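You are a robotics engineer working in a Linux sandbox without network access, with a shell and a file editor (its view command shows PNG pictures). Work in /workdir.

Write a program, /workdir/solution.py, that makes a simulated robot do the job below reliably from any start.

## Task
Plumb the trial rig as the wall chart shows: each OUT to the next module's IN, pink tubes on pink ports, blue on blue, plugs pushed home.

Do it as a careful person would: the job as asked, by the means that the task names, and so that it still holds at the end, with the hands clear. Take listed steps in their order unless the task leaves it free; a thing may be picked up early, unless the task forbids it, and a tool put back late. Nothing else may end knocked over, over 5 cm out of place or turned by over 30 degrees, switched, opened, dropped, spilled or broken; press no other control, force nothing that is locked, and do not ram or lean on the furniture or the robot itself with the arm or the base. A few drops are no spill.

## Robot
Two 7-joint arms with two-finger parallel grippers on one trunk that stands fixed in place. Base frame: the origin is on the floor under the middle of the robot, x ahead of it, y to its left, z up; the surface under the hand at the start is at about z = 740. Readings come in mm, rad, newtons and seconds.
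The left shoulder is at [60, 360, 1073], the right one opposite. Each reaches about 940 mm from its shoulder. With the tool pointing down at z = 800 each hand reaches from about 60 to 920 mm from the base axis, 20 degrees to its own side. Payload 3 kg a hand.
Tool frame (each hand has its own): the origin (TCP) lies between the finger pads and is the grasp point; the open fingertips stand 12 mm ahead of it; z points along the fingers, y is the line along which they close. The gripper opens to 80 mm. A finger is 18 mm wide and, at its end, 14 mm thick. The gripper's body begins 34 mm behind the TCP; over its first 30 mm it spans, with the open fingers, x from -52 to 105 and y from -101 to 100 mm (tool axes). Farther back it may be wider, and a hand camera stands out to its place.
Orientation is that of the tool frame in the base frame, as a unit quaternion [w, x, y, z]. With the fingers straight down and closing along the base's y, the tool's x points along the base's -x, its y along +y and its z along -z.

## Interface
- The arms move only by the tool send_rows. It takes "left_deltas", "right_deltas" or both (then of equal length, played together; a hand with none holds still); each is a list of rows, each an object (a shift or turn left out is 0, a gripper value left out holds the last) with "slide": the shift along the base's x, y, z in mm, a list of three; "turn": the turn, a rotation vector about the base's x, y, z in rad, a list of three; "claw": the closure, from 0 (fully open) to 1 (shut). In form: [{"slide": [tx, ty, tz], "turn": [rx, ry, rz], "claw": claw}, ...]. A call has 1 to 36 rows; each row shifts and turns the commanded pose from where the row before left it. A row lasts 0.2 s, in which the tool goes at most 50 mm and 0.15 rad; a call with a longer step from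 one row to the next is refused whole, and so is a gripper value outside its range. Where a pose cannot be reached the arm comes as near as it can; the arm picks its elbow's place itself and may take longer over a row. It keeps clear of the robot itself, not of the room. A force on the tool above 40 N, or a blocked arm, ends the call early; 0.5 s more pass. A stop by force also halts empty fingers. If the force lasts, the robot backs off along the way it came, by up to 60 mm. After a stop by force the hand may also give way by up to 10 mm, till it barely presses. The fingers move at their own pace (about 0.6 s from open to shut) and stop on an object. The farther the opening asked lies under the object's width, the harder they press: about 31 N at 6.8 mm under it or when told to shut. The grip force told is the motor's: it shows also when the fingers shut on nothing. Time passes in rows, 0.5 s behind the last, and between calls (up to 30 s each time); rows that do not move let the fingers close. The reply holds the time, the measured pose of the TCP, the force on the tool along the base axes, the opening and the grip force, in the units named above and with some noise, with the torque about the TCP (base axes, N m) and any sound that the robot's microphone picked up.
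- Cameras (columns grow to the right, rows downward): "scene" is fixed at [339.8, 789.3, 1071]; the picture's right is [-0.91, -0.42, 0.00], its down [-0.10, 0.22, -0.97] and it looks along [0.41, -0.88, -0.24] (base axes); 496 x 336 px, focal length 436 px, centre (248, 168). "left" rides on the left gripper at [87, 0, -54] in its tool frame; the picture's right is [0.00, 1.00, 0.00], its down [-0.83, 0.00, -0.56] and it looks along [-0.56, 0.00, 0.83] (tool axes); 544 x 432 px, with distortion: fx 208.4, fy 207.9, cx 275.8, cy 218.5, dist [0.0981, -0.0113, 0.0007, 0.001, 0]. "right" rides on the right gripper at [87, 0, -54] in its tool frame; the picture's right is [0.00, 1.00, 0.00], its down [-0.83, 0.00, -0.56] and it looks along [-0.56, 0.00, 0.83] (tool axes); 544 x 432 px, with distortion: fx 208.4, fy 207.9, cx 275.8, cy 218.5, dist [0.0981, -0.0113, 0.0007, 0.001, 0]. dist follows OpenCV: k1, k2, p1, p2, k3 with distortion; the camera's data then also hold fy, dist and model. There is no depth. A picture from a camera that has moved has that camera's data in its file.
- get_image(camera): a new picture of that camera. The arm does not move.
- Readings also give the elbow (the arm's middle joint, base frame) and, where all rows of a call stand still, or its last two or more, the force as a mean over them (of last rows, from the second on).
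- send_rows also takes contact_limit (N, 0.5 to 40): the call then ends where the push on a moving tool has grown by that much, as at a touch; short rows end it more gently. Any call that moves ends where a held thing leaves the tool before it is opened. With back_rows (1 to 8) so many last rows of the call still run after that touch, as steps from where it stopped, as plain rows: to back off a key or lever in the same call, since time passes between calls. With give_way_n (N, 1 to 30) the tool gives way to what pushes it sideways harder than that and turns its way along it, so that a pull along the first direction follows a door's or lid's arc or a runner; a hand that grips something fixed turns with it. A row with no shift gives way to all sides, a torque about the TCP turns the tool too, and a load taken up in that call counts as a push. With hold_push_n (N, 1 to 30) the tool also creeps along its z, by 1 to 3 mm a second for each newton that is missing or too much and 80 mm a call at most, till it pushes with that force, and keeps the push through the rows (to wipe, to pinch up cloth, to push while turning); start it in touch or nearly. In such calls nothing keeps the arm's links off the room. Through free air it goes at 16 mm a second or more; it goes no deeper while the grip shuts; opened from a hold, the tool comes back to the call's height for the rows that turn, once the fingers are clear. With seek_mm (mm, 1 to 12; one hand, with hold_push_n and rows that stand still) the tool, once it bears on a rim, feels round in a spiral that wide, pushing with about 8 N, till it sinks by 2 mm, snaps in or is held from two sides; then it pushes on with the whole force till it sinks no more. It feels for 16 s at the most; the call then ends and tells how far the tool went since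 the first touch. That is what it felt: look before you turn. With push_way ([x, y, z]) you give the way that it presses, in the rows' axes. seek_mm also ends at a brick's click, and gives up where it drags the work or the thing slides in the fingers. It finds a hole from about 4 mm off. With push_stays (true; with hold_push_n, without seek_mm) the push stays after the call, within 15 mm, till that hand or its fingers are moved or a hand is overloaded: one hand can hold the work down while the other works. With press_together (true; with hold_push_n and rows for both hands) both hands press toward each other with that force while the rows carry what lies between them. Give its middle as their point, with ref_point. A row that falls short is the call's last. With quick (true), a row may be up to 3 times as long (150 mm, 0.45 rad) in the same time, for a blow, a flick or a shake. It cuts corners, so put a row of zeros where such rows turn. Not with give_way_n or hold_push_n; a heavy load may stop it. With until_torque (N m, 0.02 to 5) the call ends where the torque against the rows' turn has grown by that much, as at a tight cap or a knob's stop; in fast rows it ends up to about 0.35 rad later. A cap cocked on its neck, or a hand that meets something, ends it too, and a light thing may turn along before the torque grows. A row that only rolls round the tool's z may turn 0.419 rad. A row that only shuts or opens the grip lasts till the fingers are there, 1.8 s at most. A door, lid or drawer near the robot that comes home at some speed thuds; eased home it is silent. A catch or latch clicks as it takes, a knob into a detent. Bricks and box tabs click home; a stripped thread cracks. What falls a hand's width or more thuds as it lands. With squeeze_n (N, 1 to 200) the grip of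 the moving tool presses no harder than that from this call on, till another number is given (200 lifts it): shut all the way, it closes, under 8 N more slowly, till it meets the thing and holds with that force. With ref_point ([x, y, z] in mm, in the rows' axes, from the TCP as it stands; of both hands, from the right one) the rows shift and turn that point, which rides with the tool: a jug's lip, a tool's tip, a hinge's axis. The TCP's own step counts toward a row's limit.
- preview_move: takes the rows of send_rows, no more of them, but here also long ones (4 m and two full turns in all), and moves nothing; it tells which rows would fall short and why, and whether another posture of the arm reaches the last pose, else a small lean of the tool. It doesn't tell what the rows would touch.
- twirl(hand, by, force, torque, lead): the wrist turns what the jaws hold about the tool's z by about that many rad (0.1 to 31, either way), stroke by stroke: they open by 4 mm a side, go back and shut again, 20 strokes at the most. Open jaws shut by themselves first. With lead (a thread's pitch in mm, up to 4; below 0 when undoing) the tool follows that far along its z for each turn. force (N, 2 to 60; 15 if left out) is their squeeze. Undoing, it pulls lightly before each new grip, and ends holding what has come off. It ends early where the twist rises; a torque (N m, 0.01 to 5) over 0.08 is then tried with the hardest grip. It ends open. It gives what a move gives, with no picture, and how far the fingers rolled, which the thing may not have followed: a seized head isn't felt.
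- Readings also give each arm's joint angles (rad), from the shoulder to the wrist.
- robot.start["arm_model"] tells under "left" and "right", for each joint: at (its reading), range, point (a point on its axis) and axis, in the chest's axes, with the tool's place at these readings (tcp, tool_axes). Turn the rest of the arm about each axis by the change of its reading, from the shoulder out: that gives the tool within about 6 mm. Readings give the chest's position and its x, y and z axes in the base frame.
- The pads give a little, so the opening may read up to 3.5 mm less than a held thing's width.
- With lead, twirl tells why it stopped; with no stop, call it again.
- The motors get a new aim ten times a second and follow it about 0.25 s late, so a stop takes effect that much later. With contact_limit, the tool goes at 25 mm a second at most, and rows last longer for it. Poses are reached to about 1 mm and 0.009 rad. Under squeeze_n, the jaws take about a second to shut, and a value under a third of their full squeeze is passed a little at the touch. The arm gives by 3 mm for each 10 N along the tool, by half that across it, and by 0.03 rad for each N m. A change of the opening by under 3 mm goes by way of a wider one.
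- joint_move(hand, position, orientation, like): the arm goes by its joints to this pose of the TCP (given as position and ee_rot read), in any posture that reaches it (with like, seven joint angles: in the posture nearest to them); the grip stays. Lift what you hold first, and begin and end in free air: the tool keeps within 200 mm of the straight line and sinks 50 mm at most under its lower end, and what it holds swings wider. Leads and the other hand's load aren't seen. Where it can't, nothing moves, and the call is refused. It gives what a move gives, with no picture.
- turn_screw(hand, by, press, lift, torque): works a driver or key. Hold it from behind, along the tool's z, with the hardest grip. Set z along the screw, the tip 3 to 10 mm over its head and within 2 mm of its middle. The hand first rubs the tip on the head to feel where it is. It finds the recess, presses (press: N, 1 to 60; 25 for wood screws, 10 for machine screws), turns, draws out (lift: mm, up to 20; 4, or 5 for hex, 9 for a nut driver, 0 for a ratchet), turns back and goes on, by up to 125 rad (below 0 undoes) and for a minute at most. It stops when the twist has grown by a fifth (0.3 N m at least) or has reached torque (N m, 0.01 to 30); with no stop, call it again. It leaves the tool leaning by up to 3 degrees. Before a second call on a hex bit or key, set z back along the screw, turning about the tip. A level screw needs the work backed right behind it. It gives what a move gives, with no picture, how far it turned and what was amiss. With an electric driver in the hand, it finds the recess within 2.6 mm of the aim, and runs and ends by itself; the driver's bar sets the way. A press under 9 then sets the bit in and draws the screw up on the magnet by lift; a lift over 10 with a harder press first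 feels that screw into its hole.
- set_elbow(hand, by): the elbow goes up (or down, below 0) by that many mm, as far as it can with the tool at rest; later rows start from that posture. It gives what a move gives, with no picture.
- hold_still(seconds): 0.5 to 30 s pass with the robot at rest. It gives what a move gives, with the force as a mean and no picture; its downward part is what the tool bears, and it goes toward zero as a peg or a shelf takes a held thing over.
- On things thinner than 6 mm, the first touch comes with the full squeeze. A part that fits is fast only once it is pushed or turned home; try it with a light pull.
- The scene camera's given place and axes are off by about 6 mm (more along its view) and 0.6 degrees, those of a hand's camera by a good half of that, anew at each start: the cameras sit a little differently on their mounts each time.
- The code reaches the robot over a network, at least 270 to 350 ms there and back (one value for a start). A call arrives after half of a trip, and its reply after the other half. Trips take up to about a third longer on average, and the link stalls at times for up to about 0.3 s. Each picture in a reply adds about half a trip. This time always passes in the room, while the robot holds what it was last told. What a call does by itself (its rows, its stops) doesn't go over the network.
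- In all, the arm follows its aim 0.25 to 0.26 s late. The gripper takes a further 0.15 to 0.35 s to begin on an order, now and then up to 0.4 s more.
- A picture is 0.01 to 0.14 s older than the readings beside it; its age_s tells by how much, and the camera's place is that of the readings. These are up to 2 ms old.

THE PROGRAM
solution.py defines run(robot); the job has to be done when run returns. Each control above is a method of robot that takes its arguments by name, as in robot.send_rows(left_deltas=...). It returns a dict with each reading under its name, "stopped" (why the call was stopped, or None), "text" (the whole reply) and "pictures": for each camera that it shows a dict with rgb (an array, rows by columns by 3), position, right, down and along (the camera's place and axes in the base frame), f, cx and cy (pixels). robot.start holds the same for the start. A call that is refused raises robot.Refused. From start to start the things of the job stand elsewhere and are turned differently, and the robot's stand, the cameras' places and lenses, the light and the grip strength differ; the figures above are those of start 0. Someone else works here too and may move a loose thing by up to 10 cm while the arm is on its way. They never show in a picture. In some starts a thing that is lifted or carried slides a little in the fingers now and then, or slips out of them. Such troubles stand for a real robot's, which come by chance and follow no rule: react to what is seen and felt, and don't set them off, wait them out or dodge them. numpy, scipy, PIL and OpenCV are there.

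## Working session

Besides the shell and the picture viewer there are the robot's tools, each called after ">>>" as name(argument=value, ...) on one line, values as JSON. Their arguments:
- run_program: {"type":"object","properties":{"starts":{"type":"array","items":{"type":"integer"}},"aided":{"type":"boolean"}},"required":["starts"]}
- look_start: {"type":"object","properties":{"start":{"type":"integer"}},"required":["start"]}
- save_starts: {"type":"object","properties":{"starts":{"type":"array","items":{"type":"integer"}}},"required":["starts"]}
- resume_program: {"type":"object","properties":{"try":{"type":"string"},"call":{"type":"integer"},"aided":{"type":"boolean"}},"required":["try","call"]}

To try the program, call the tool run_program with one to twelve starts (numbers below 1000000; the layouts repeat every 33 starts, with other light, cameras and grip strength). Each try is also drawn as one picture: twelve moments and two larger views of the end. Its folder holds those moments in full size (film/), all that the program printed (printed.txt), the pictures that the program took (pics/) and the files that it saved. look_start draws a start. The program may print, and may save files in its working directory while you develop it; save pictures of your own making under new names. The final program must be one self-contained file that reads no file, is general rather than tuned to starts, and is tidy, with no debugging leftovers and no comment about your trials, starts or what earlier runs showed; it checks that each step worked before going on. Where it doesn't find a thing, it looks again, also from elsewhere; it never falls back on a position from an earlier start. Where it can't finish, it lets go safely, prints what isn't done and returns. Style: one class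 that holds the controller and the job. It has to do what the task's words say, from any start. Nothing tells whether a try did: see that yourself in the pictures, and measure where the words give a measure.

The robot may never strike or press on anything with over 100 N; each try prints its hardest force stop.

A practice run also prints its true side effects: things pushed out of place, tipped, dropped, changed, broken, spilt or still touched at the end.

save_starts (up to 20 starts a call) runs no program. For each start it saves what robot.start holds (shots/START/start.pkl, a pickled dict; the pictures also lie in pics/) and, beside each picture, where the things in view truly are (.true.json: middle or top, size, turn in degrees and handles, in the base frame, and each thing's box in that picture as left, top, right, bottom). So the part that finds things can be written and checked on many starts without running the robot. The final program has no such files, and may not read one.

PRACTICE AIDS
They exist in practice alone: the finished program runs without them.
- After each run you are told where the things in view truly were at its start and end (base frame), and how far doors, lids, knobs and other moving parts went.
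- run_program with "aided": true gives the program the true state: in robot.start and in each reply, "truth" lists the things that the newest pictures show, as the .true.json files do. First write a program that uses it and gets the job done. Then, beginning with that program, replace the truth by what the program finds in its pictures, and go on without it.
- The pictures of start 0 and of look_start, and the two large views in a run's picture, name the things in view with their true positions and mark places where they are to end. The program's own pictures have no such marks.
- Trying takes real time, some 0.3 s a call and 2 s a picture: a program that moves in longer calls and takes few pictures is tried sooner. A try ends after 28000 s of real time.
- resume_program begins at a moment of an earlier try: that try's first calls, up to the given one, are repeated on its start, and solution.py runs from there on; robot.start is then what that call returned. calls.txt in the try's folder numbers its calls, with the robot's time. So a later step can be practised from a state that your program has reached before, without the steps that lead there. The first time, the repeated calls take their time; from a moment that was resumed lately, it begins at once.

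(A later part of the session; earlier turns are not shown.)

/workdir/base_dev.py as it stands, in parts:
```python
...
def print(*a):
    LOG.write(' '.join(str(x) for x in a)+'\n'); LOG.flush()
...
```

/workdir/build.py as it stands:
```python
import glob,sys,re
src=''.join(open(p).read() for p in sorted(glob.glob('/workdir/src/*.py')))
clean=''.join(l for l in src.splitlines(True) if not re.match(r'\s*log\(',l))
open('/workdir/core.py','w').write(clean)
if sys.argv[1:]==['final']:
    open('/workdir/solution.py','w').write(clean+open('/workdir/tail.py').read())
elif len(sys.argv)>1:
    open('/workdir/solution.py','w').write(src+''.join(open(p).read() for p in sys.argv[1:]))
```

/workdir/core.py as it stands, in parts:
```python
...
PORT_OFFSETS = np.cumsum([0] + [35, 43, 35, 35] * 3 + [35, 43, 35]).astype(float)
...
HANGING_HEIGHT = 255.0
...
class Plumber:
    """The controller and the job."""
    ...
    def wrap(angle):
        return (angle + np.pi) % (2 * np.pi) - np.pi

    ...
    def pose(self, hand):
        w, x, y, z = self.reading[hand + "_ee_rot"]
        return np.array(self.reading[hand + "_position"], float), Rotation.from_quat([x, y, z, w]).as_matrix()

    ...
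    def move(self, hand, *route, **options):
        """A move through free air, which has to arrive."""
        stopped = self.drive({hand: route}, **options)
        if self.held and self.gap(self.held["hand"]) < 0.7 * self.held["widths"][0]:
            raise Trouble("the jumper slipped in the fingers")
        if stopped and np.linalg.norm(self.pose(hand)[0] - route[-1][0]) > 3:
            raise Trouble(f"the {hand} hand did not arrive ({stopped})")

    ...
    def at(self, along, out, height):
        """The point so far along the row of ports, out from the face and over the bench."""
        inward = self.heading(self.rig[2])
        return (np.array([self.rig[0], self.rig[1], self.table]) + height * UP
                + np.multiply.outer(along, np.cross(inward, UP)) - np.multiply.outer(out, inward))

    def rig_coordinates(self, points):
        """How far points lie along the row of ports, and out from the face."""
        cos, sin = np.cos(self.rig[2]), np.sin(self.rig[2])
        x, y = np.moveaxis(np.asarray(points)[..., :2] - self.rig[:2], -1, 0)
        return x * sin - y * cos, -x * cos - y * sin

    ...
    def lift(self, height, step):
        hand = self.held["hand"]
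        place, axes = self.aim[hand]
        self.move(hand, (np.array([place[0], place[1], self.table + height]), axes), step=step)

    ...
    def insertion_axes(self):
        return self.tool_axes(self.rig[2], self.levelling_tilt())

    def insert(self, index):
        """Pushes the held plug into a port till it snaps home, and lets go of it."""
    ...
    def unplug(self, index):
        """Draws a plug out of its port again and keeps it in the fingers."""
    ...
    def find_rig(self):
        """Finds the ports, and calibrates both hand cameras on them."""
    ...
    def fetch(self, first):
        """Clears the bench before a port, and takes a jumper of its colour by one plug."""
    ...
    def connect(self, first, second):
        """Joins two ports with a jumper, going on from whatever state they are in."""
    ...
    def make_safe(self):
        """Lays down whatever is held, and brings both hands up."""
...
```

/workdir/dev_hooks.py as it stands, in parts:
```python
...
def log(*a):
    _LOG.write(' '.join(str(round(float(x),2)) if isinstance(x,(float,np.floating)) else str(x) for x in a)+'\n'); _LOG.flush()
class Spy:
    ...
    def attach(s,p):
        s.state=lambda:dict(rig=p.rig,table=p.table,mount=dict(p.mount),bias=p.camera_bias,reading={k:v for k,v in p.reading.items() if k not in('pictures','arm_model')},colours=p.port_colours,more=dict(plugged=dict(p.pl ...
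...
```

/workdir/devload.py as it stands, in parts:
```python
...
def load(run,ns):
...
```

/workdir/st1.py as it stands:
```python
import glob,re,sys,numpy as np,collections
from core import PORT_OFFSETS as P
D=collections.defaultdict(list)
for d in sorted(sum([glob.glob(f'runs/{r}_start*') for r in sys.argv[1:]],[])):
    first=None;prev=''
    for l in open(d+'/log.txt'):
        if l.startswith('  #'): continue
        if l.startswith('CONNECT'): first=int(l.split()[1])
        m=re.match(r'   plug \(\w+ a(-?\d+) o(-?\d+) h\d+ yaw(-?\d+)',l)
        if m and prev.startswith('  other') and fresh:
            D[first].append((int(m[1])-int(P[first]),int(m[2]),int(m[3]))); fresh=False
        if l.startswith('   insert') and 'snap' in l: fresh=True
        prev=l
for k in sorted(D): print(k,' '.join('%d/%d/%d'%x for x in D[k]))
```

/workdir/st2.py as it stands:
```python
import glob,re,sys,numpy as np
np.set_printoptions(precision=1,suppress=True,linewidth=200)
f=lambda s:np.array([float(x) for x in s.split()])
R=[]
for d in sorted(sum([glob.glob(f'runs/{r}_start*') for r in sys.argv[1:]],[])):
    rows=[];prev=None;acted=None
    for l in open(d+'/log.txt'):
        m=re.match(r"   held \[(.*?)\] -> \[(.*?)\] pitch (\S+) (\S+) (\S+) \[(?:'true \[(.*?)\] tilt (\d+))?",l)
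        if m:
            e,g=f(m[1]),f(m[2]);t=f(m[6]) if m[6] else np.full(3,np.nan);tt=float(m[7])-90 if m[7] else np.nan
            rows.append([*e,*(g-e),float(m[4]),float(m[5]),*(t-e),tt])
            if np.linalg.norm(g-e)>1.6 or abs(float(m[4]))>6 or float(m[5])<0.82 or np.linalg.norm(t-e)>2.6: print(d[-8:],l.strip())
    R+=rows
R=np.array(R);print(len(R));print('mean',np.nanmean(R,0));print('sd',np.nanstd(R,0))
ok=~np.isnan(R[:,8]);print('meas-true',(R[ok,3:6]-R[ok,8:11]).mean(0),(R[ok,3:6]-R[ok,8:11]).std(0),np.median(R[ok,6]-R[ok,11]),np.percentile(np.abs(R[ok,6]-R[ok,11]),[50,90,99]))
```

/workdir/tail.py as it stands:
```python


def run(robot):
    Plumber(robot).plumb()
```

```bash
cd /workdir && python3 st2.py 015 017 2>&1 | tail -40; python3 st1.py 015 017 2>&1 | tail -40
```

```text
_start10 held [-4.5  0.  11. ] -> [-4.3  0.5  9.4] pitch 0.25 3.44 0.96 ['true [-3.3  0.2 10.3] tilt 91']
_start11 held [-4.4  0.   8.8] -> [-3.6  0.4  9. ] pitch -0.14 1.92 0.96 ['true [-1.   0.2  7.9] tilt 90']
_start11 held [-3.9 -0.   8.6] -> [-3.3  1.   9.6] pitch 0.15 -0.72 0.92 ['true [-1.8  1.3 10. ] tilt 90']
_start12 held [-4.5  0.  11. ] -> [-4.8  0.4  8.8] pitch -0.37 2.94 0.96 ['true [-5.7  0.2 10.2] tilt 91']
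_start12 held [-4.7 -0.   8.5] -> [-4.   0.3  9.5] pitch 0.02 -8.21 0.91 []
_start13 held [-5.3  0.  11. ] -> [-5.8 -0.1  9.2] pitch -0.06 1.79 0.93 ['true [-7.5 -0.4 11.1] tilt 91']
_start14 held [-5.3  0.  12.6] -> [-4.5 -0.  16.5] pitch -0.06 -16.84 0.73 ['true [-3.6 -0.6 17.1] tilt 70']
_start14 held [-5.3  0.  12.6] -> [-3.8  0.  16.4] pitch -0.18 -20.69 0.71 ['true [ 2.1 -0.  19.6] tilt 27']
_start14 held [-1.8  0.  11.6] -> [-2.   0.1 11.9] pitch -0.23 -1.19 0.8 ['true [-3.4 -0.1 13.7] tilt 89']
5_start5 held [-3.9 -0.  11.4] -> [-4.3  0.5  9.9] pitch -0.0 1.48 0.94 ['true [-7.2 -0.4 11.1] tilt 91']
5_start5 held [-6.2  0.  12. ] -> [-5.9  0.2 12.6] pitch 0.02 -7.46 0.95 ['true [-6.5 -0.2 13.2] tilt 80']
5_start5 held [-5.2 -0.   9.6] -> [-5.1  0.8  8.2] pitch -0.11 5.45 0.95 []
5_start8 held [-5.6  0.  11.1] -> [-6.   0.9  9.7] pitch -0.16 1.19 0.92 ['true [-7.4 -0.2 11. ] tilt 91']
5_start8 held [-4.7 -0.   8.7] -> [-4.6  0.8  7.3] pitch 0.11 1.07 0.95 []
_start15 held [-5.   0.   9.4] -> [-5.5  0.   8.3] pitch -0.17 -0.61 0.89 ['true [-7.7 -0.3  9.9] tilt 91']
_start15 held [-5.9  0.  10.9] -> [-6.4  0.   9. ] pitch 0.16 2.81 0.94 []
_start17 held [-4.8  0.   9.7] -> [-6.  -0.   6.5] pitch -0.14 -0.91 0.89 []
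_start18 held [-4.6  0.  10.1] -> [-4.8 -0.   8.4] pitch -0.15 3.3 0.95 ['true [-4.9  0.1  9.6] tilt 92']
_start18 held [-5.   0.  11.2] -> [-5.5 -0.   9.6] pitch 0.11 1.8 0.93 ['true [-6.  -0.1 11.6] tilt 91']
_start20 held [-4.2  0.  10.9] -> [-4.5 -0.   9.1] pitch 0.15 3.2 0.95 ['true [-5.3 -0.4 10.8] tilt 92']
_start21 held [-4.6 -0.   8.4] -> [-5.2  0.   6.8] pitch 0.03 1.64 0.89 ['true [-6.7  0.   7.9] tilt 93']
_start22 held [-5.   0.   8.5] -> [-5.5  0.   6.9] pitch 0.23 0.67 0.91 ['true [-7.9 -0.5  9.7] tilt 91']
_start22 held [-2.1  0.  11.5] -> [-4.5 -0.   5.3] pitch 0.21 37.57 0.85 ['true [-4.   0.1 13.4] tilt 88']
_start22 held [-1.6  0.  11.3] -> [-2.4  0.  10.3] pitch -0.05 4.04 0.92 ['true [-5.5  0.7 13.5] tilt 91']
_start23 held [-3.8 -0.  10.9] -> [-3.9  0.   9.3] pitch 0.38 2.38 0.95 ['true [-4.3  0.1 10.4] tilt 91']
_start23 held [-5.1  0.  11.2] -> [-5.6  0.   8.9] pitch 0.23 2.6 0.94 ['true [-6.4  0.2 10.7] tilt 91']
_start23 held [-4.9  0.   8.8] -> [-4.8  0.   8.8] pitch -0.24 -2.95 0.81 []
_start24 held [-4.9  0.  11.1] -> [-5.4  0.   9.2] pitch 0.17 1.73 0.95 []
_start25 held [-5.2 -0.   8.7] -> [-4.6  0.   8.7] pitch 0.01 0.74 0.97 ['true [-2.5  0.1  9.1] tilt 90']
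_start25 held [-2.9 -0.  12.2] -> [-3.5  0.   9.1] pitch 0.04 11.05 0.95 ['true [-4.6  0.3 10.2] tilt 101']
_start25 held [-3.2 -0.  11.5] -> [-4.  -0.   8.1] pitch -0.06 9.29 0.95 ['true [-5.1 -0.2 10.2] tilt 100']
_start25 held [-2.2 -0.  11.5] -> [-2.7  0.   9.1] pitch 0.14 9.15 0.96 ['true [-2.5 -0.2 10. ] tilt 98']
_start25 held [-3.8 -0.  12.2] -> [-4.2 -0.   9.5] pitch 0.46 10.32 0.96 ['true [-3.7 -0.5  9.9] tilt 99']
_start25 held [-4.8  0.   8.6] -> [-4.7 -0.   7. ] pitch -0.22 0.69 0.96 ['true [-3.7 -0.8  7.4] tilt 90']
_start26 held [-4.2 -0.   8.7] -> [-3.9  0.   9.1] pitch 0.0 7.17 0.96 []
411
mean [-4.4  0.   9.5  0.1  0.2 -0.5  0.8  0.9  0.  -0.   0.4  0.3]
sd [0.7 0.  1.2 0.3 0.3 0.7 3.  0.  1.1 0.4 0.8 4.4]
meas-true [ 0.1  0.1 -1. ] [0.9 0.5 0.8] 0.8200000000000001 [1.3 2.3 3.4]
0 106/81/-59 109/82/-60 107/80/-59 115/111/-76 108/84/-60 107/80/-59 106/80/-59 99/67/-51 110/88/-63 110/90/-64 107/86/-62 104/78/-58 108/88/-62 105/79/-58 108/83/-60 107/79/-58 109/87/-62 108/84/-61 98/61/-48 109/86/-62 107/83/-60 103/75/-56 113/102/-70 108/82/-59
1 105/76/-57 109/81/-59 102/70/-53 112/88/-64 109/80/-59 110/85/-62 110/79/-58 107/77/-58 110/88/-62 108/80/-58 107/75/-57 112/94/-66 109/85/-62 108/83/-60 110/91/-64 109/81/-59 110/85/-61 107/76/-57 109/89/-63 110/82/-60 108/81/-59 108/80/-59 114/96/-67 107/76/-57
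4 107/87/-62 108/84/-61 109/85/-62 113/106/-73 108/88/-63 105/77/-57 108/85/-60 107/85/-62 110/89/-63 103/72/-55 105/77/-57 108/90/-64 106/78/-58 109/88/-62 108/81/-59 107/87/-61 108/84/-60 106/78/-57 103/71/-54 106/83/-58 106/78/-58 110/94/-67 90/88/-53 107/83/-61
5 106/77/-58 109/84/-61 105/71/-55 106/73/-55 107/75/-57 105/73/-55 109/78/-58 109/82/-61 105/76/-57 96/76/-50 109/94/-66 107/75/-55 106/76/-58 110/87/-63 108/77/-58 107/77/-57 107/84/-59 107/75/-56 107/78/-58 107/74/-58 106/74/-56 109/78/-58 108/83/-60 108/76/-57
8 107/79/-56 112/93/-65 111/93/-65 107/92/-67 108/83/-59 112/91/-64 108/84/-60 105/78/-55 109/88/-61 107/82/-58 109/89/-63 109/87/-60 108/83/-59 110/91/-63 112/91/-64 111/92/-63 107/82/-58 110/75/-60 107/82/-57 108/83/-58 108/87/-61 106/79/-57 106/80/-53 109/88/-56 110/91/-64
9 107/83/-60 105/79/-58 104/76/-56 108/85/-61 105/82/-60 105/76/-56 107/77/-57 108/89/-66 110/97/-66 106/80/-58 109/87/-62 109/88/-63 108/86/-62 109/86/-62 108/83/-61 108/84/-60 108/84/-61 105/75/-56 106/83/-60 108/89/-62 104/74/-56 108/88/-62 99/51/-50 106/79/-58
12 105/78/-59 104/76/-57 99/62/-50 106/80/-59 102/30/-33 106/80/-58 106/81/-59 104/76/-57 110/94/-66 104/78/-57 88/87/-53 104/79/-58 107/85/-61 109/89/-63 109/86/-62 115/113/-76 106/82/-60 105/76/-57 105/77/-58 110/93/-65 106/77/-57 105/79/-58 107/82/-60 100/73/-54
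13 105/77/-58 102/96/-58 114/98/-70 106/75/-56 135/139/-96 158/129/-93 173/140/-96 105/77/-62 113/97/-69 106/77/-57 106/72/-55 115/104/-72 114/100/-70 106/78/-58 110/88/-63 106/76/-57 107/75/-57 109/77/-58 99/60/-47 107/76/-56 108/78/-58 112/64/-61 109/63/-60 110/59/-58 110/60/-58 111/62/-60 110/58/-57 110/63/-61 102/50/-49 81/37/-29 105/71/-55 109/84/-61 109/80/-59 106/75/-56
```

```bash
cd /workdir && ls shots | head -40; ls shots/21 shots/21/pics 2>/dev/null; python3 -c "
import json,glob
for f in glob.glob('shots/21/pics/*.true.json'):
    T=json.load(open(f)); T=T if isinstance(T,list) else T['things']
    print(f,len(T))
    for t in T: print('  ',t)
" | cut -c1-220 | head -70
```

```text
0
1
10
11
12
13
14
15
16
17
18
19
2
20
21
22
23
24
25
26
27
28
29
3
30
31
32
4
5
6
7
8
9
shots/21:
pics
start.pkl

shots/21/pics:
000_left.json
000_left.png
000_left.true.json
000_right.json
000_right.png
000_right.true.json
000_scene.json
000_scene.png
000_scene.true.json
shots/21/pics/000_scene.true.json 16
   {'name': 'pink jumper tube', 'centre': [622.0, 295.0, 743.0], 'corners': [[570.0, 302.0, 742.0], [665.0, 251.0, 746.0], [690.0, 282.0, 746.0], [581.0, 326.0, 742.0]], 'top_z': 746.0}
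   {'name': 'pink luer plug', 'centre': [703.0, 271.0, 746.0], 'size': [12.0, 12.0, 37.0], 'yaw': -129.0, 'tilt': 90, 'foot_top_z': [740.0, 752.0], 'box': [183, 155, 196, 160]}
   {'name': 'pink luer plug', 'centre': [678.0, 241.0, 746.0], 'size': [12.0, 12.0, 37.0], 'yaw': -129.0, 'tilt': 90, 'foot_top_z': [740.0, 752.0], 'box': [182, 161, 196, 166]}
   {'name': 'blue jumper tube', 'centre': [606.0, 128.0, 745.0], 'corners': [[555.0, 132.0, 742.0], [563.0, 103.0, 744.0], [671.0, 121.0, 747.0], [665.0, 159.0, 746.0]], 'top_z': 748.0}
   {'name': 'blue luer plug', 'centre': [681.0, 162.0, 746.0], 'size': [12.0, 12.0, 37.0], 'yaw': -79.0, 'tilt': 90, 'foot_top_z': [740.0, 753.0], 'box': [202, 169, 212, 176]}
   {'name': 'blue luer plug', 'centre': [687.0, 124.0, 747.0], 'size': [12.0, 12.0, 37.0], 'yaw': -79.0, 'tilt': 87, 'foot_top_z': [739.0, 754.0], 'box': [213, 173, 223, 180]}
   {'name': 'pink jumper tube', 'centre': [593.0, 80.0, 744.0], 'corners': [[541.0, 77.0, 746.0], [651.0, 48.0, 746.0], [658.0, 85.0, 746.0], [547.0, 103.0, 749.0]], 'top_z': 749.0, 'box': [177, 186, 221, 204]}
   {'name': 'pink luer plug', 'centre': [674.0, 81.0, 746.0], 'size': [12.0, 12.0, 37.0], 'yaw': -103.0, 'tilt': 91, 'foot_top_z': [739.0, 753.0], 'box': [218, 180, 232, 187]}
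   {'name': 'pink luer plug', 'centre': [667.0, 45.0, 746.0], 'size': [12.0, 12.0, 37.0], 'yaw': -101.0, 'tilt': 90, 'foot_top_z': [739.0, 753.0], 'box': [225, 186, 239, 193]}
   {'name': 'blue jumper tube', 'centre': [586.0, -18.0, 743.0], 'corners': [[536.0, -5.0, 742.0], [536.0, -31.0, 742.0], [648.0, -38.0, 746.0], [649.0, 1.0, 746.0]], 'top_z': 746.0}
   {'name': 'blue luer plug', 'centre': [665.0, 1.0, 746.0], 'size': [12.0, 12.0, 37.0], 'yaw': -90.0, 'tilt': 90, 'foot_top_z': [740.0, 752.0], 'box': [237, 193, 250, 200]}
   {'name': 'blue luer plug', 'centre': [665.0, -38.0, 746.0], 'size': [12.0, 12.0, 37.0], 'yaw': -90.0, 'tilt': 90, 'foot_top_z': [740.0, 752.0], 'box': [249, 199, 261, 207]}
   {'name': 'pink jumper tube', 'centre': [582.0, -75.0, 743.0], 'corners': [[530.0, -72.0, 742.0], [635.0, -114.0, 746.0], [648.0, -77.0, 746.0], [539.0, -47.0, 742.0]], 'top_z': 746.0, 'box': [213, 211, 264, 235]}
   {'name': 'pink luer plug', 'centre': [663.0, -82.0, 746.0], 'size': [12.0, 12.0, 37.0], 'yaw': -109.0, 'tilt': 90, 'foot_top_z': [740.0, 752.0], 'box': [261, 207, 276, 214]}
   {'name': 'pink luer plug', 'centre': [651.0, -119.0, 746.0], 'size': [12.0, 12.0, 37.0], 'yaw': -109.0, 'tilt': 90, 'foot_top_z': [740.0, 752.0], 'box': [268, 215, 285, 223]}
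   {'name': 'blue jumper tube', 'centre': [556.0, -136.0, 743.0], 'corners': [[508.0, -117.0, 742.0], [595.0, -188.0, 746.0], [618.0, -156.0, 746.0], [523.0, -96.0, 742.0]], 'top_z': 746.0, 'box': [221, 231, 277, 250]}
shots/21/pics/000_right.true.json 16
   {'name': 'pink jumper tube', 'centre': [622.0, 295.0, 743.0], 'corners': [[570.0, 302.0, 742.0], [665.0, 251.0, 746.0], [690.0, 282.0, 746.0], [581.0, 326.0, 742.0]], 'top_z': 746.0, 'box': [504, 162, 562, 211]}
   {'name': 'pink luer plug', 'centre': [703.0, 271.0, 746.0], 'size': [12.0, 12.0, 37.0], 'yaw': -129.0, 'tilt': 90, 'foot_top_z': [740.0, 752.0], 'box': [489, 211, 511, 223]}
   {'name': 'pink luer plug', 'centre': [678.0, 241.0, 746.0], 'size': [12.0, 12.0, 37.0], 'yaw': -129.0, 'tilt': 90, 'foot_top_z': [740.0, 752.0], 'box': [481, 202, 503, 214]}
   {'name': 'blue jumper tube', 'centre': [606.0, 128.0, 745.0], 'corners': [[555.0, 132.0, 742.0], [563.0, 103.0, 744.0], [671.0, 121.0, 747.0], [665.0, 159.0, 746.0]], 'top_z': 748.0, 'box': [433, 149, 469, 204]}
   {'name': 'blue luer plug', 'centre': [681.0, 162.0, 746.0], 'size': [12.0, 12.0, 37.0], 'yaw': -79.0, 'tilt': 90, 'foot_top_z': [740.0, 753.0], 'box': [446, 201, 456, 216]}
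   {'name': 'blue luer plug', 'centre': [687.0, 124.0, 747.0], 'size': [12.0, 12.0, 37.0], 'yaw': -79.0, 'tilt': 87, 'foot_top_z': [739.0, 754.0], 'box': [426, 204, 435, 219]}
   {'name': 'pink jumper tube', 'centre': [593.0, 80.0, 744.0], 'corners': [[541.0, 77.0, 746.0], [651.0, 48.0, 746.0], [658.0, 85.0, 746.0], [547.0, 103.0, 749.0]], 'top_z': 749.0, 'box': [400, 143, 455, 199]}
   {'name': 'pink luer plug', 'centre': [674.0, 81.0, 746.0], 'size': [12.0, 12.0, 37.0], 'yaw': -103.0, 'tilt': 91, 'foot_top_z': [739.0, 753.0], 'box': [407, 199, 418, 214]}
   {'name': 'pink luer plug', 'centre': [667.0, 45.0, 746.0], 'size': [12.0, 12.0, 37.0], 'yaw': -101.0, 'tilt': 90, 'foot_top_z': [739.0, 753.0], 'box': [391, 196, 402, 211]}
   {'name': 'blue jumper tube', 'centre': [586.0, -18.0, 743.0], 'corners': [[536.0, -5.0, 742.0], [536.0, -31.0, 742.0], [648.0, -38.0, 746.0], [649.0, 1.0, 746.0]], 'top_z': 746.0, 'box': [360, 139, 395, 194]}
   {'name': 'blue luer plug', 'centre': [665.0, 1.0, 746.0], 'size': [12.0, 12.0, 37.0], 'yaw': -90.0, 'tilt': 90, 'foot_top_z': [740.0, 752.0], 'box': [372, 196, 381, 211]}
   {'name': 'blue luer plug', 'centre': [665.0, -38.0, 746.0], 'size': [12.0, 12.0, 37.0], 'yaw': -90.0, 'tilt': 90, 'foot_top_z': [740.0, 752.0], 'box': [355, 196, 363, 211]}
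   {'name': 'pink jumper tube', 'centre': [582.0, -75.0, 743.0], 'corners': [[530.0, -72.0, 742.0], [635.0, -114.0, 746.0], [648.0, -77.0, 746.0], [539.0, -47.0, 742.0]], 'top_z': 746.0, 'box': [329, 139, 371, 197]}
   {'name': 'pink luer plug', 'centre': [663.0, -82.0, 746.0], 'size': [12.0, 12.0, 37.0], 'yaw': -109.0, 'tilt': 90, 'foot_top_z': [740.0, 752.0], 'box': [334, 196, 344, 209]}
   {'name': 'pink luer plug', 'centre': [651.0, -119.0, 746.0], 'size': [12.0, 12.0, 37.0], 'yaw': -109.0, 'tilt': 90, 'foot_top_z': [740.0, 752.0], 'box': [319, 191, 328, 205]}
   {'name': 'blue jumper tube', 'centre': [556.0, -136.0, 743.0], 'corners': [[508.0, -117.0, 742.0], [595.0, -188.0, 746.0], [618.0, -156.0, 746.0], [523.0, -96.0, 742.0]], 'top_z': 746.0, 'box': [294, 127, 346, 184]}
shots/21/pics/000_left.true.json 16
   {'name': 'pink jumper tube', 'centre': [622.0, 295.0, 743.0], 'corners': [[570.0, 302.0, 742.0], [665.0, 251.0, 746.0], [690.0, 282.0, 746.0], [581.0, 326.0, 742.0]], 'top_z': 746.0, 'box': [289, 192, 330, 242]}
   {'name': 'pink luer plug', 'centre': [703.0, 271.0, 746.0], 'size': [12.0, 12.0, 37.0], 'yaw': -129.0, 'tilt': 90, 'foot_top_z': [740.0, 752.0], 'box': [291, 240, 304, 251]}
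   {'name': 'pink luer plug', 'centre': [678.0, 241.0, 746.0], 'size': [12.0, 12.0, 37.0], 'yaw': -129.0, 'tilt': 90, 'foot_top_z': [740.0, 752.0], 'box': [277, 232, 290, 243]}
   {'name': 'blue jumper tube', 'centre': [606.0, 128.0, 745.0], 'corners': [[555.0, 132.0, 742.0], [563.0, 103.0, 744.0], [671.0, 121.0, 747.0], [665.0, 159.0, 746.0]], 'top_z': 748.0, 'box': [209, 183, 246, 233]}
   {'name': 'blue luer plug', 'centre': [681.0, 162.0, 746.0], 'size': [12.0, 12.0, 37.0], 'yaw': -79.0, 'tilt': 90, 'foot_top_z': [740.0, 753.0], 'box': [244, 231, 251, 245]}
   {'name': 'blue luer plug', 'centre': [687.0, 124.0, 747.0], 'size': [12.0, 12.0, 37.0], 'yaw': -79.0, 'tilt': 87, 'foot_top_z': [739.0, 754.0], 'box': [226, 234, 235, 248]}
   {'name': 'pink jumper tube', 'centre': [593.0, 80.0, 744.0], 'corners': [[541.0, 77.0, 746.0], [651.0, 48.0, 746.0], [658.0, 85.0, 746.0], [547.0, 103.0, 749.0]], 'top_z': 749.0, 'box': [188, 177, 215, 228]}
   {'name': 'pink luer plug', 'centre': [674.0, 81.0, 746.0], 'size': [12.0, 12.0, 37.0], 'yaw': -103.0, 'tilt': 91, 'foot_top_z': [739.0, 753.0], 'box': [206, 229, 213, 243]}
   {'name': 'pink luer plug', 'centre': [667.0, 45.0, 746.0], 'size': [12.0, 12.0, 37.0], 'yaw': -101.0, 'tilt': 90, 'foot_top_z': [739.0, 753.0], 'box': [188, 226, 195, 241]}
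   {'name': 'blue jumper tube', 'centre': [586.0, -18.0, 743.0], 'corners': [[536.0, -5.0, 742.0], [536.0, -31.0, 742.0], [648.0, -38.0, 746.0], [649.0, 1.0, 746.0]], 'top_z': 746.0, 'box': [127, 170, 167, 226]}
   {'name': 'blue luer plug', 'centre': [665.0, 1.0, 746.0], 'size': [12.0, 12.0, 37.0], 'yaw': -90.0, 'tilt': 90, 'foot_top_z': [740.0, 752.0], 'box': [165, 225, 174, 241]}
   {'name': 'blue luer plug', 'centre': [665.0, -38.0, 746.0], 'size': [12.0, 12.0, 37.0], 'yaw': -90.0, 'tilt': 90, 'foot_top_z': [740.0, 752.0], 'box': [145, 225, 155, 241]}
   {'name': 'pink jumper tube', 'centre': [582.0, -75.0, 743.0], 'corners': [[530.0, -72.0, 742.0], [635.0, -114.0, 746.0], [648.0, -77.0, 746.0], [539.0, -47.0, 742.0]], 'top_z': 746.0, 'box': [97, 168, 130, 226]}
   {'name': 'pink luer plug', 'centre': [663.0, -82.0, 746.0], 'size': [12.0, 12.0, 37.0], 'yaw': -109.0, 'tilt': 90, 'foot_top_z': [740.0, 752.0], 'box': [123, 226, 131, 240]}
   {'name': 'pink luer plug', 'centre': [651.0, -119.0, 746.0], 'size': [12.0, 12.0, 37.0], 'yaw': -109.0, 'tilt': 90, 'foot_top_z': [740.0, 752.0], 'box': [100, 220, 110, 236]}
   {'name': 'blue jumper tube', 'centre': [556.0, -136.0, 743.0], 'corners': [[508.0, -117.0, 742.0], [595.0, -188.0, 746.0], [618.0, -156.0, 746.0], [523.0, -96.0, 742.0]], 'top_z': 746.0, 'box': [46, 154, 90, 212]}
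```

```bash
cd /workdir && grep -n "CONNECT 13" runs/017_start21/log.txt; awk '/CONNECT 13/{f=1} f' runs/017_start21/log.txt | grep -v '^  #.* t[0-9]' | head -50
```

```text
608:CONNECT 13 15
1147:CONNECT 13 15
CONNECT 13 15
  #458 img left
  #459 img right
  #461 img left
  #462 img right
  survey [('p', 2, 331, 378)]
  #467 img right
   plug (pink a331 o293 h6 yaw-22 p-0 m0.89) err [-0.3 -0.   0.7] -0 tilt/roll [-13.1   0. ] gap 18.5
   touch [0.5 0.4 0.1] True
   eased [ 0.7 -0.8  0. ]
   gap 10.9
  #476 img right
   held [-3.8  0.   9.5] -> [-3.5  0.   8.8] pitch 0.15 1.66 0.96 ['true [-3.3 -0.3  9.5] tilt 90']
   insert 13 [ 9.  -0.1 -0.3] heard: snap
  #483 img right
  other ['(pink a591 o64 h6 yaw-62 p-0 m0.94)']
  #485 img right
   plug (pink a591 o64 h6 yaw-61 p-0 m0.92) err [ 0.4 -0.3 -0.3] -1 tilt/roll [-13.    5.1] gap 28.18
   touch [-1.3  2.   3.9] True
TROUBLE 13 15 the fingers came down on something
  #491 img left
  #492 img right
  ends [10.0, 10.2, 10.2, 10.0, 10.2, 10.2, 10.2, 10.2, 9.5, 9.8, 10.2, 9.5, 9.5, 9.5, 9.5, None] 
  #495 img right
  other ['(pink a591 o64 h6 yaw-62 p-0 m0.94)']
  #497 img right
   plug (pink a591 o63 h6 yaw-62 p-0 m0.91) err [ 0.8 -0.3 -0.3] -1 tilt/roll [-13.    5.1] gap 28.18
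TROUBLE 13 15 the plug is not where it was seen
  #501 img left
  #502 img right
  ends [10.2, 10.5, 10.8, 10.5, 10.8, 10.5, 10.5, 10.5, 9.8, 10.0, 10.2, 9.8, 9.5, 9.5, 9.8, None] 
   gap 11.1
  #514 img right
   held [-4.3  0.   7.8] -> [-3.7  0.   8.2] pitch -0.09 0.6 0.96 ['true [-3.9 -0.3  9. ] tilt 89']
   insert 13 [ 8.9 -0.3 -0.3] heard: snap
  #521 img right
  other ['(pink a588 o63 h6 yaw-60 p-0 m0.94)']
  #523 img right
   plug (pink a588 o63 h6 yaw-60 p-0 m0.91) err [1.  0.2 0.7] -0 tilt/roll [-13.    5.1] gap 28.18
   touch [-0.6  1.   3.6] True
TROUBLE 13 15 the fingers came down on something
  #529 img left
  #530 img right
  ends [10.2, 10.5, 10.5, 10.2, 10.5, 10.5, 10.2, 10.0, 9.8, 10.0, 10.0, 10.0, 9.8, 9.8, 9.8, None] 
  #533 img right
  other ['(pink a589 o63 h6 yaw-59 p-0 m0.94)']
  #535 img right
   plug (pink a589 o63 h6 yaw-60 p-0 m0.92) err [1.  0.1 0.7] -1 tilt/roll [-13.    5.1] gap 28.18
   touch [-0.1 -0.   3.8] True
TROUBLE 13 15 the fingers came down on something
```

View /workdir/runs/017_start21/v483.png

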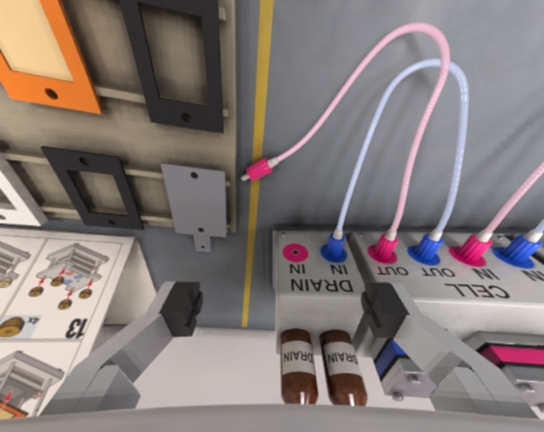

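```bash
cd /workdir && cp -r src src_v3 && cat > exp7.py <<'EOF'
def run(robot):
    spy=Spy(robot); p=Plumber(spy); spy.attach(p)
    p.find_rig(); p.connect(0,2)
    first=1; along=PORT_OFFSETS[first]
    p.fetch(first); hand=p.held['hand']
    def show(tag):
        r=robot.get_image(camera='scene'); T=r['truth']; T=T if isinstance(T,list) else T['things']
        P=[t for t in T if 'blue luer' in t['name']]
        h=p.pose(hand)[0]
        k=int(np.argmin([np.linalg.norm(np.array(t['centre'])-h) for t in P])) if not hasattr(p,'k') else p.k
        p.k=k
        if k^1>=len(P): return
        t=P[k^1]
        a,o=p.rig_coordinates(h); ta,to=p.rig_coordinates(np.array(t['centre']))
        log('EXP',tag,'hand %.0f %.0f %.0f'%(a-along,o,h[2]-740),'| trail %.0f %.0f %.0f yaw %.0f tilt %.0f'%(ta-along,to,t['centre'][2]-740,p.wrap(np.radians(t['yaw']+90)-p.rig[2])*57.3,t.get('tilt',0)))
    V={'A':((68,90,245),(68,70,170),(48,65,100),(30,68,75),(0,70,75)),
       'B':((30,90,245),(30,70,170),(20,65,100),(0,70,75)),
       'C':((68,90,245),(68,70,170),(48,65,100),(10,68,75),(-25,70,75)),
       'D':((40,90,245),(40,70,170),(20,65,100),(-25,70,75)),
       'E':((30,120,245),(30,100,170),(10,80,100),(-25,60,75)),
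       'F':((10,90,245),(10,70,170),(0,65,100),(0,70,75))}
    keys=list(V); rs=np.random.RandomState(int(abs(p.rig[0]*100))%1000); rs.shuffle(keys)
    for key in keys:
        p.lift(HANGING_HEIGHT,step=30); axes=p.insertion_axes()
        for i,(a,o,h) in enumerate(V[key]):
            p.move(hand,(p.at(along+a,o,h),axes),step=25 if i else 45); show(key)
        p.move(hand,(p.at(along,75,39),axes),step=20); show(key)
        p.insert(first); show(key+' END')
        p.unplug(first)
    p.make_safe()
EOF
python3 build.py dev_hooks.py exp7.py && python3 -c "import solution"
```

```text
(no output)
```

>>> run_program(starts=[27,28,29,30], aided=true)

```text
start 27: the program ran to its end; ended at 579 s after 309 calls; force stops 0; side effects: none; picture: runs/019_start27/film.png
truly, at the start (base frame, mm): pink jumper tube middle [653.0, 325.0, 743.0]; pink luer plug middle [729.0, 355.0, 746.0], turned -82.0 degrees; pink luer plug middle [735.0, 316.0, 746.0], turned -82.0 degrees; blue jumper tube middle [555.0, 174.0, 743.0]; blue luer plug middle [635.0, 190.0, 746.0], turned -93.0 degrees; blue luer plug middle [633.0, 152.0, 746.0], turned -92.0 degrees; pink jumper tube middle [673.0, 156.0, 743.0]; pink luer plug middle [747.0, 187.0, 746.0], turned -74.0 degrees; pink luer plug middle [757.0, 150.0, 746.0], turned -74.0 degrees; blue jumper tube middle [612.0, 116.0, 743.0]; blue luer plug middle [693.0, 92.0, 746.0], turned -129.0 degrees; blue luer plug middle [668.0, 62.0, 746.0], turned -129.0 degrees; pink jumper tube middle [642.0, 15.0, 743.0]; pink luer plug middle [721.0, 33.0, 746.0], turned -91.0 degrees; pink luer plug middle [721.0, -6.0, 746.0], turned -91.0 degrees; blue jumper tube middle [626.0, -45.0, 743.0]
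truly, at the end (base frame, mm): pink jumper tube middle [391.0, -35.0, 743.0]; pink luer plug middle [469.0, -14.0, 746.0], turned -89.0 degrees; pink luer plug middle [471.0, -45.0, 746.0], turned -84.0 degrees; blue jumper tube middle [601.0, 174.0, 743.0]; blue luer plug middle [680.0, 201.0, 746.0], turned -89.0 degrees; blue luer plug middle [679.0, 134.0, 746.0], turned -103.0 degrees; pink jumper tube middle [705.0, 274.0, 775.0]; pink luer plug middle [782.0, 307.0, 785.0], turned -90.0 degrees; pink luer plug middle [782.0, 229.0, 785.0], turned -90.0 degrees; blue jumper tube middle [395.0, -117.0, 743.0]; blue luer plug middle [479.0, -90.0, 746.0], turned -94.0 degrees; blue luer plug middle [466.0, -157.0, 746.0], turned -110.0 degrees; pink jumper tube middle [642.0, 15.0, 743.0]; pink luer plug middle [721.0, 33.0, 746.0], turned -91.0 degrees; pink luer plug middle [721.0, -6.0, 746.0], turned -91.0 degrees; blue jumper tube middle [626.0, -45.0, 743.0]

start 28: the program ran to its end; ended at 473 s after 269 calls; force stops 0; side effects: none; picture: runs/019_start28/film.png
truly, at the start (base frame, mm): pink jumper tube middle [630.0, 204.0, 743.0]; pink luer plug middle [711.0, 216.0, 746.0], turned -96.0 degrees; pink luer plug middle [707.0, 177.0, 746.0], turned -96.0 degrees; blue jumper tube middle [587.0, 90.0, 743.0]; blue luer plug middle [669.0, 85.0, 746.0], turned -107.0 degrees; blue luer plug middle [657.0, 48.0, 746.0], turned -107.0 degrees; pink jumper tube middle [649.0, 2.0, 743.0]; pink luer plug middle [728.0, 22.0, 746.0], turned -90.0 degrees; pink luer plug middle [728.0, -18.0, 746.0], turned -90.0 degrees; blue jumper tube middle [641.0, -80.0, 743.0]; blue luer plug middle [718.0, -53.0, 746.0], turned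 -85.0 degrees; blue luer plug middle [722.0, -92.0, 746.0], turned -85.0 degrees; pink jumper tube middle [627.0, -175.0, 743.0]; pink luer plug middle [698.0, -135.0, 746.0], turned -74.0 degrees; pink luer plug middle [709.0, -172.0, 746.0], turned -74.0 degrees; blue jumper tube middle [626.0, -231.0, 743.0]
truly, at the end (base frame, mm): pink luer plug middle [471.0, -77.0, 746.0], turned -87.0 degrees; pink luer plug middle [469.0, -126.0, 746.0], turned -92.0 degrees; blue jumper tube middle [621.0, 76.0, 743.0]; blue luer plug middle [702.0, 94.0, 746.0], turned -96.0 degrees; blue luer plug middle [696.0, 32.0, 746.0], turned -107.0 degrees; pink jumper tube middle [735.0, 158.0, 773.0]; pink luer plug middle [816.0, 188.0, 785.0], turned -96.0 degrees; pink luer plug middle [808.0, 111.0, 785.0], turned -97.0 degrees; blue jumper tube middle [641.0, -80.0, 743.0]; blue luer plug middle [718.0, -53.0, 746.0], turned -85.0 degrees; blue luer plug middle [722.0, -92.0, 746.0], turned -85.0 degrees; pink jumper tube middle [627.0, -175.0, 743.0]; pink luer plug middle [698.0, -135.0, 746.0], turned -74.0 degrees; pink luer plug middle [709.0, -172.0, 746.0], turned -74.0 degrees; blue jumper tube middle [626.0, -231.0, 743.0]; blue luer plug middle [705.0, -210.0, 746.0], turned -89.0 degrees

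start 29: the program ran to its end; ended at 533 s after 289 calls; force stops 0; side effects: none; picture: runs/019_start29/film.png
truly, at the start (base frame, mm): pink jumper tube middle [552.0, 269.0, 743.0]; pink luer plug middle [627.0, 237.0, 746.0], turned -127.0 degrees; pink luer plug middle [603.0, 206.0, 746.0], turned -127.0 degrees; blue jumper tube middle [628.0, 173.0, 743.0]; blue luer plug middle [711.0, 182.0, 746.0], turned -103.0 degrees; blue luer plug middle [702.0, 144.0, 746.0], turned -103.0 degrees; pink jumper tube middle [597.0, 102.0, 743.0]; pink luer plug middle [676.0, 79.0, 746.0], turned -120.0 degrees; pink luer plug middle [656.0, 46.0, 746.0], turned -120.0 degrees; blue jumper tube middle [644.0, 1.0, 743.0]; blue luer plug middle [716.0, 39.0, 746.0], turned -76.0 degrees; blue luer plug middle [726.0, 1.0, 746.0], turned -76.0 degrees; pink jumper tube middle [618.0, -81.0, 743.0]; pink luer plug middle [692.0, -46.0, 746.0], turned -78.0 degrees; pink luer plug middle [700.0, -84.0, 746.0], turned -78.0 degrees; blue jumper tube middle [556.0, -161.0, 743.0]
truly, at the end (base frame, mm): pink jumper tube middle [395.0, 188.0, 743.0]; pink luer plug middle [475.0, 210.0, 746.0], turned -89.0 degrees; pink luer plug middle [473.0, 166.0, 746.0], turned -90.0 degrees; blue jumper tube middle [397.0, -2.0, 743.0]; blue luer plug middle [479.0, 20.0, 746.0], turned -93.0 degrees; blue luer plug middle [472.0, -34.0, 746.0], turned -103.0 degrees; pink jumper tube middle [678.0, 137.0, 773.0]; pink luer plug middle [755.0, 176.0, 785.0], turned -89.0 degrees; pink luer plug middle [756.0, 98.0, 785.0], turned -90.0 degrees; blue jumper tube middle [576.0, 41.0, 743.0]; blue luer plug middle [654.0, 68.0, 746.0], turned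 -89.0 degrees; blue luer plug middle [656.0, 8.0, 746.0], turned -99.0 degrees; pink jumper tube middle [618.0, -81.0, 743.0]; pink luer plug middle [692.0, -46.0, 746.0], turned -78.0 degrees; pink luer plug middle [700.0, -84.0, 746.0], turned -78.0 degrees; blue jumper tube middle [556.0, -161.0, 743.0]

start 30: the program ran to its end; ended at 547 s after 301 calls; force stops 0; side effects: none; picture: runs/019_start30/film.png
truly, at the start (base frame, mm): pink jumper tube middle [602.0, 308.0, 743.0]; pink luer plug middle [675.0, 345.0, 746.0], turned -77.0 degrees; pink luer plug middle [683.0, 307.0, 746.0], turned -77.0 degrees; blue jumper tube middle [508.0, 167.0, 744.0]; blue luer plug middle [586.0, 193.0, 746.0], turned -85.0 degrees; blue luer plug middle [589.0, 154.0, 747.0], turned -85.0 degrees; pink jumper tube middle [586.0, 156.0, 743.0]; pink luer plug middle [664.0, 175.0, 746.0], turned -107.0 degrees; pink luer plug middle [653.0, 137.0, 746.0], turned -107.0 degrees; blue jumper tube middle [569.0, 68.0, 745.0]; blue luer plug middle [644.0, 98.0, 746.0], turned -84.0 degrees; blue luer plug middle [651.0, 63.0, 747.0], turned -80.0 degrees; pink jumper tube middle [576.0, 33.0, 743.0]; pink luer plug middle [657.0, 21.0, 746.0], turned -113.0 degrees; pink luer plug middle [642.0, -15.0, 746.0], turned -113.0 degrees; blue jumper tube middle [600.0, -69.0, 743.0]
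truly, at the end (base frame, mm): pink luer plug middle [469.0, -54.0, 746.0], turned -88.0 degrees; pink luer plug middle [471.0, -111.0, 746.0], turned -97.0 degrees; blue jumper tube middle [583.0, 214.0, 743.0]; blue luer plug middle [663.0, 232.0, 746.0], turned -96.0 degrees; blue luer plug middle [659.0, 174.0, 746.0], turned -104.0 degrees; pink jumper tube middle [701.0, 278.0, 771.0]; pink luer plug middle [777.0, 323.0, 785.0], turned -96.0 degrees; pink luer plug middle [767.0, 246.0, 785.0], turned -98.0 degrees; blue luer plug middle [644.0, 98.0, 746.0], turned -84.0 degrees; blue luer plug middle [651.0, 63.0, 747.0], turned -80.0 degrees; pink luer plug middle [657.0, 21.0, 746.0], turned -113.0 degrees; pink luer plug middle [642.0, -15.0, 746.0], turned -113.0 degrees; blue jumper tube middle [600.0, -69.0, 743.0]; blue luer plug middle [682.0, -65.0, 746.0], turned -101.0 degrees; blue luer plug middle [675.0, -103.0, 746.0], turned -101.0 degrees; pink jumper tube middle [566.0, -169.0, 743.0]
Ports 1 and 3: the jumper's other plug lies badly.
Ports 1 and 3: the jumper's other plug lies badly.
```

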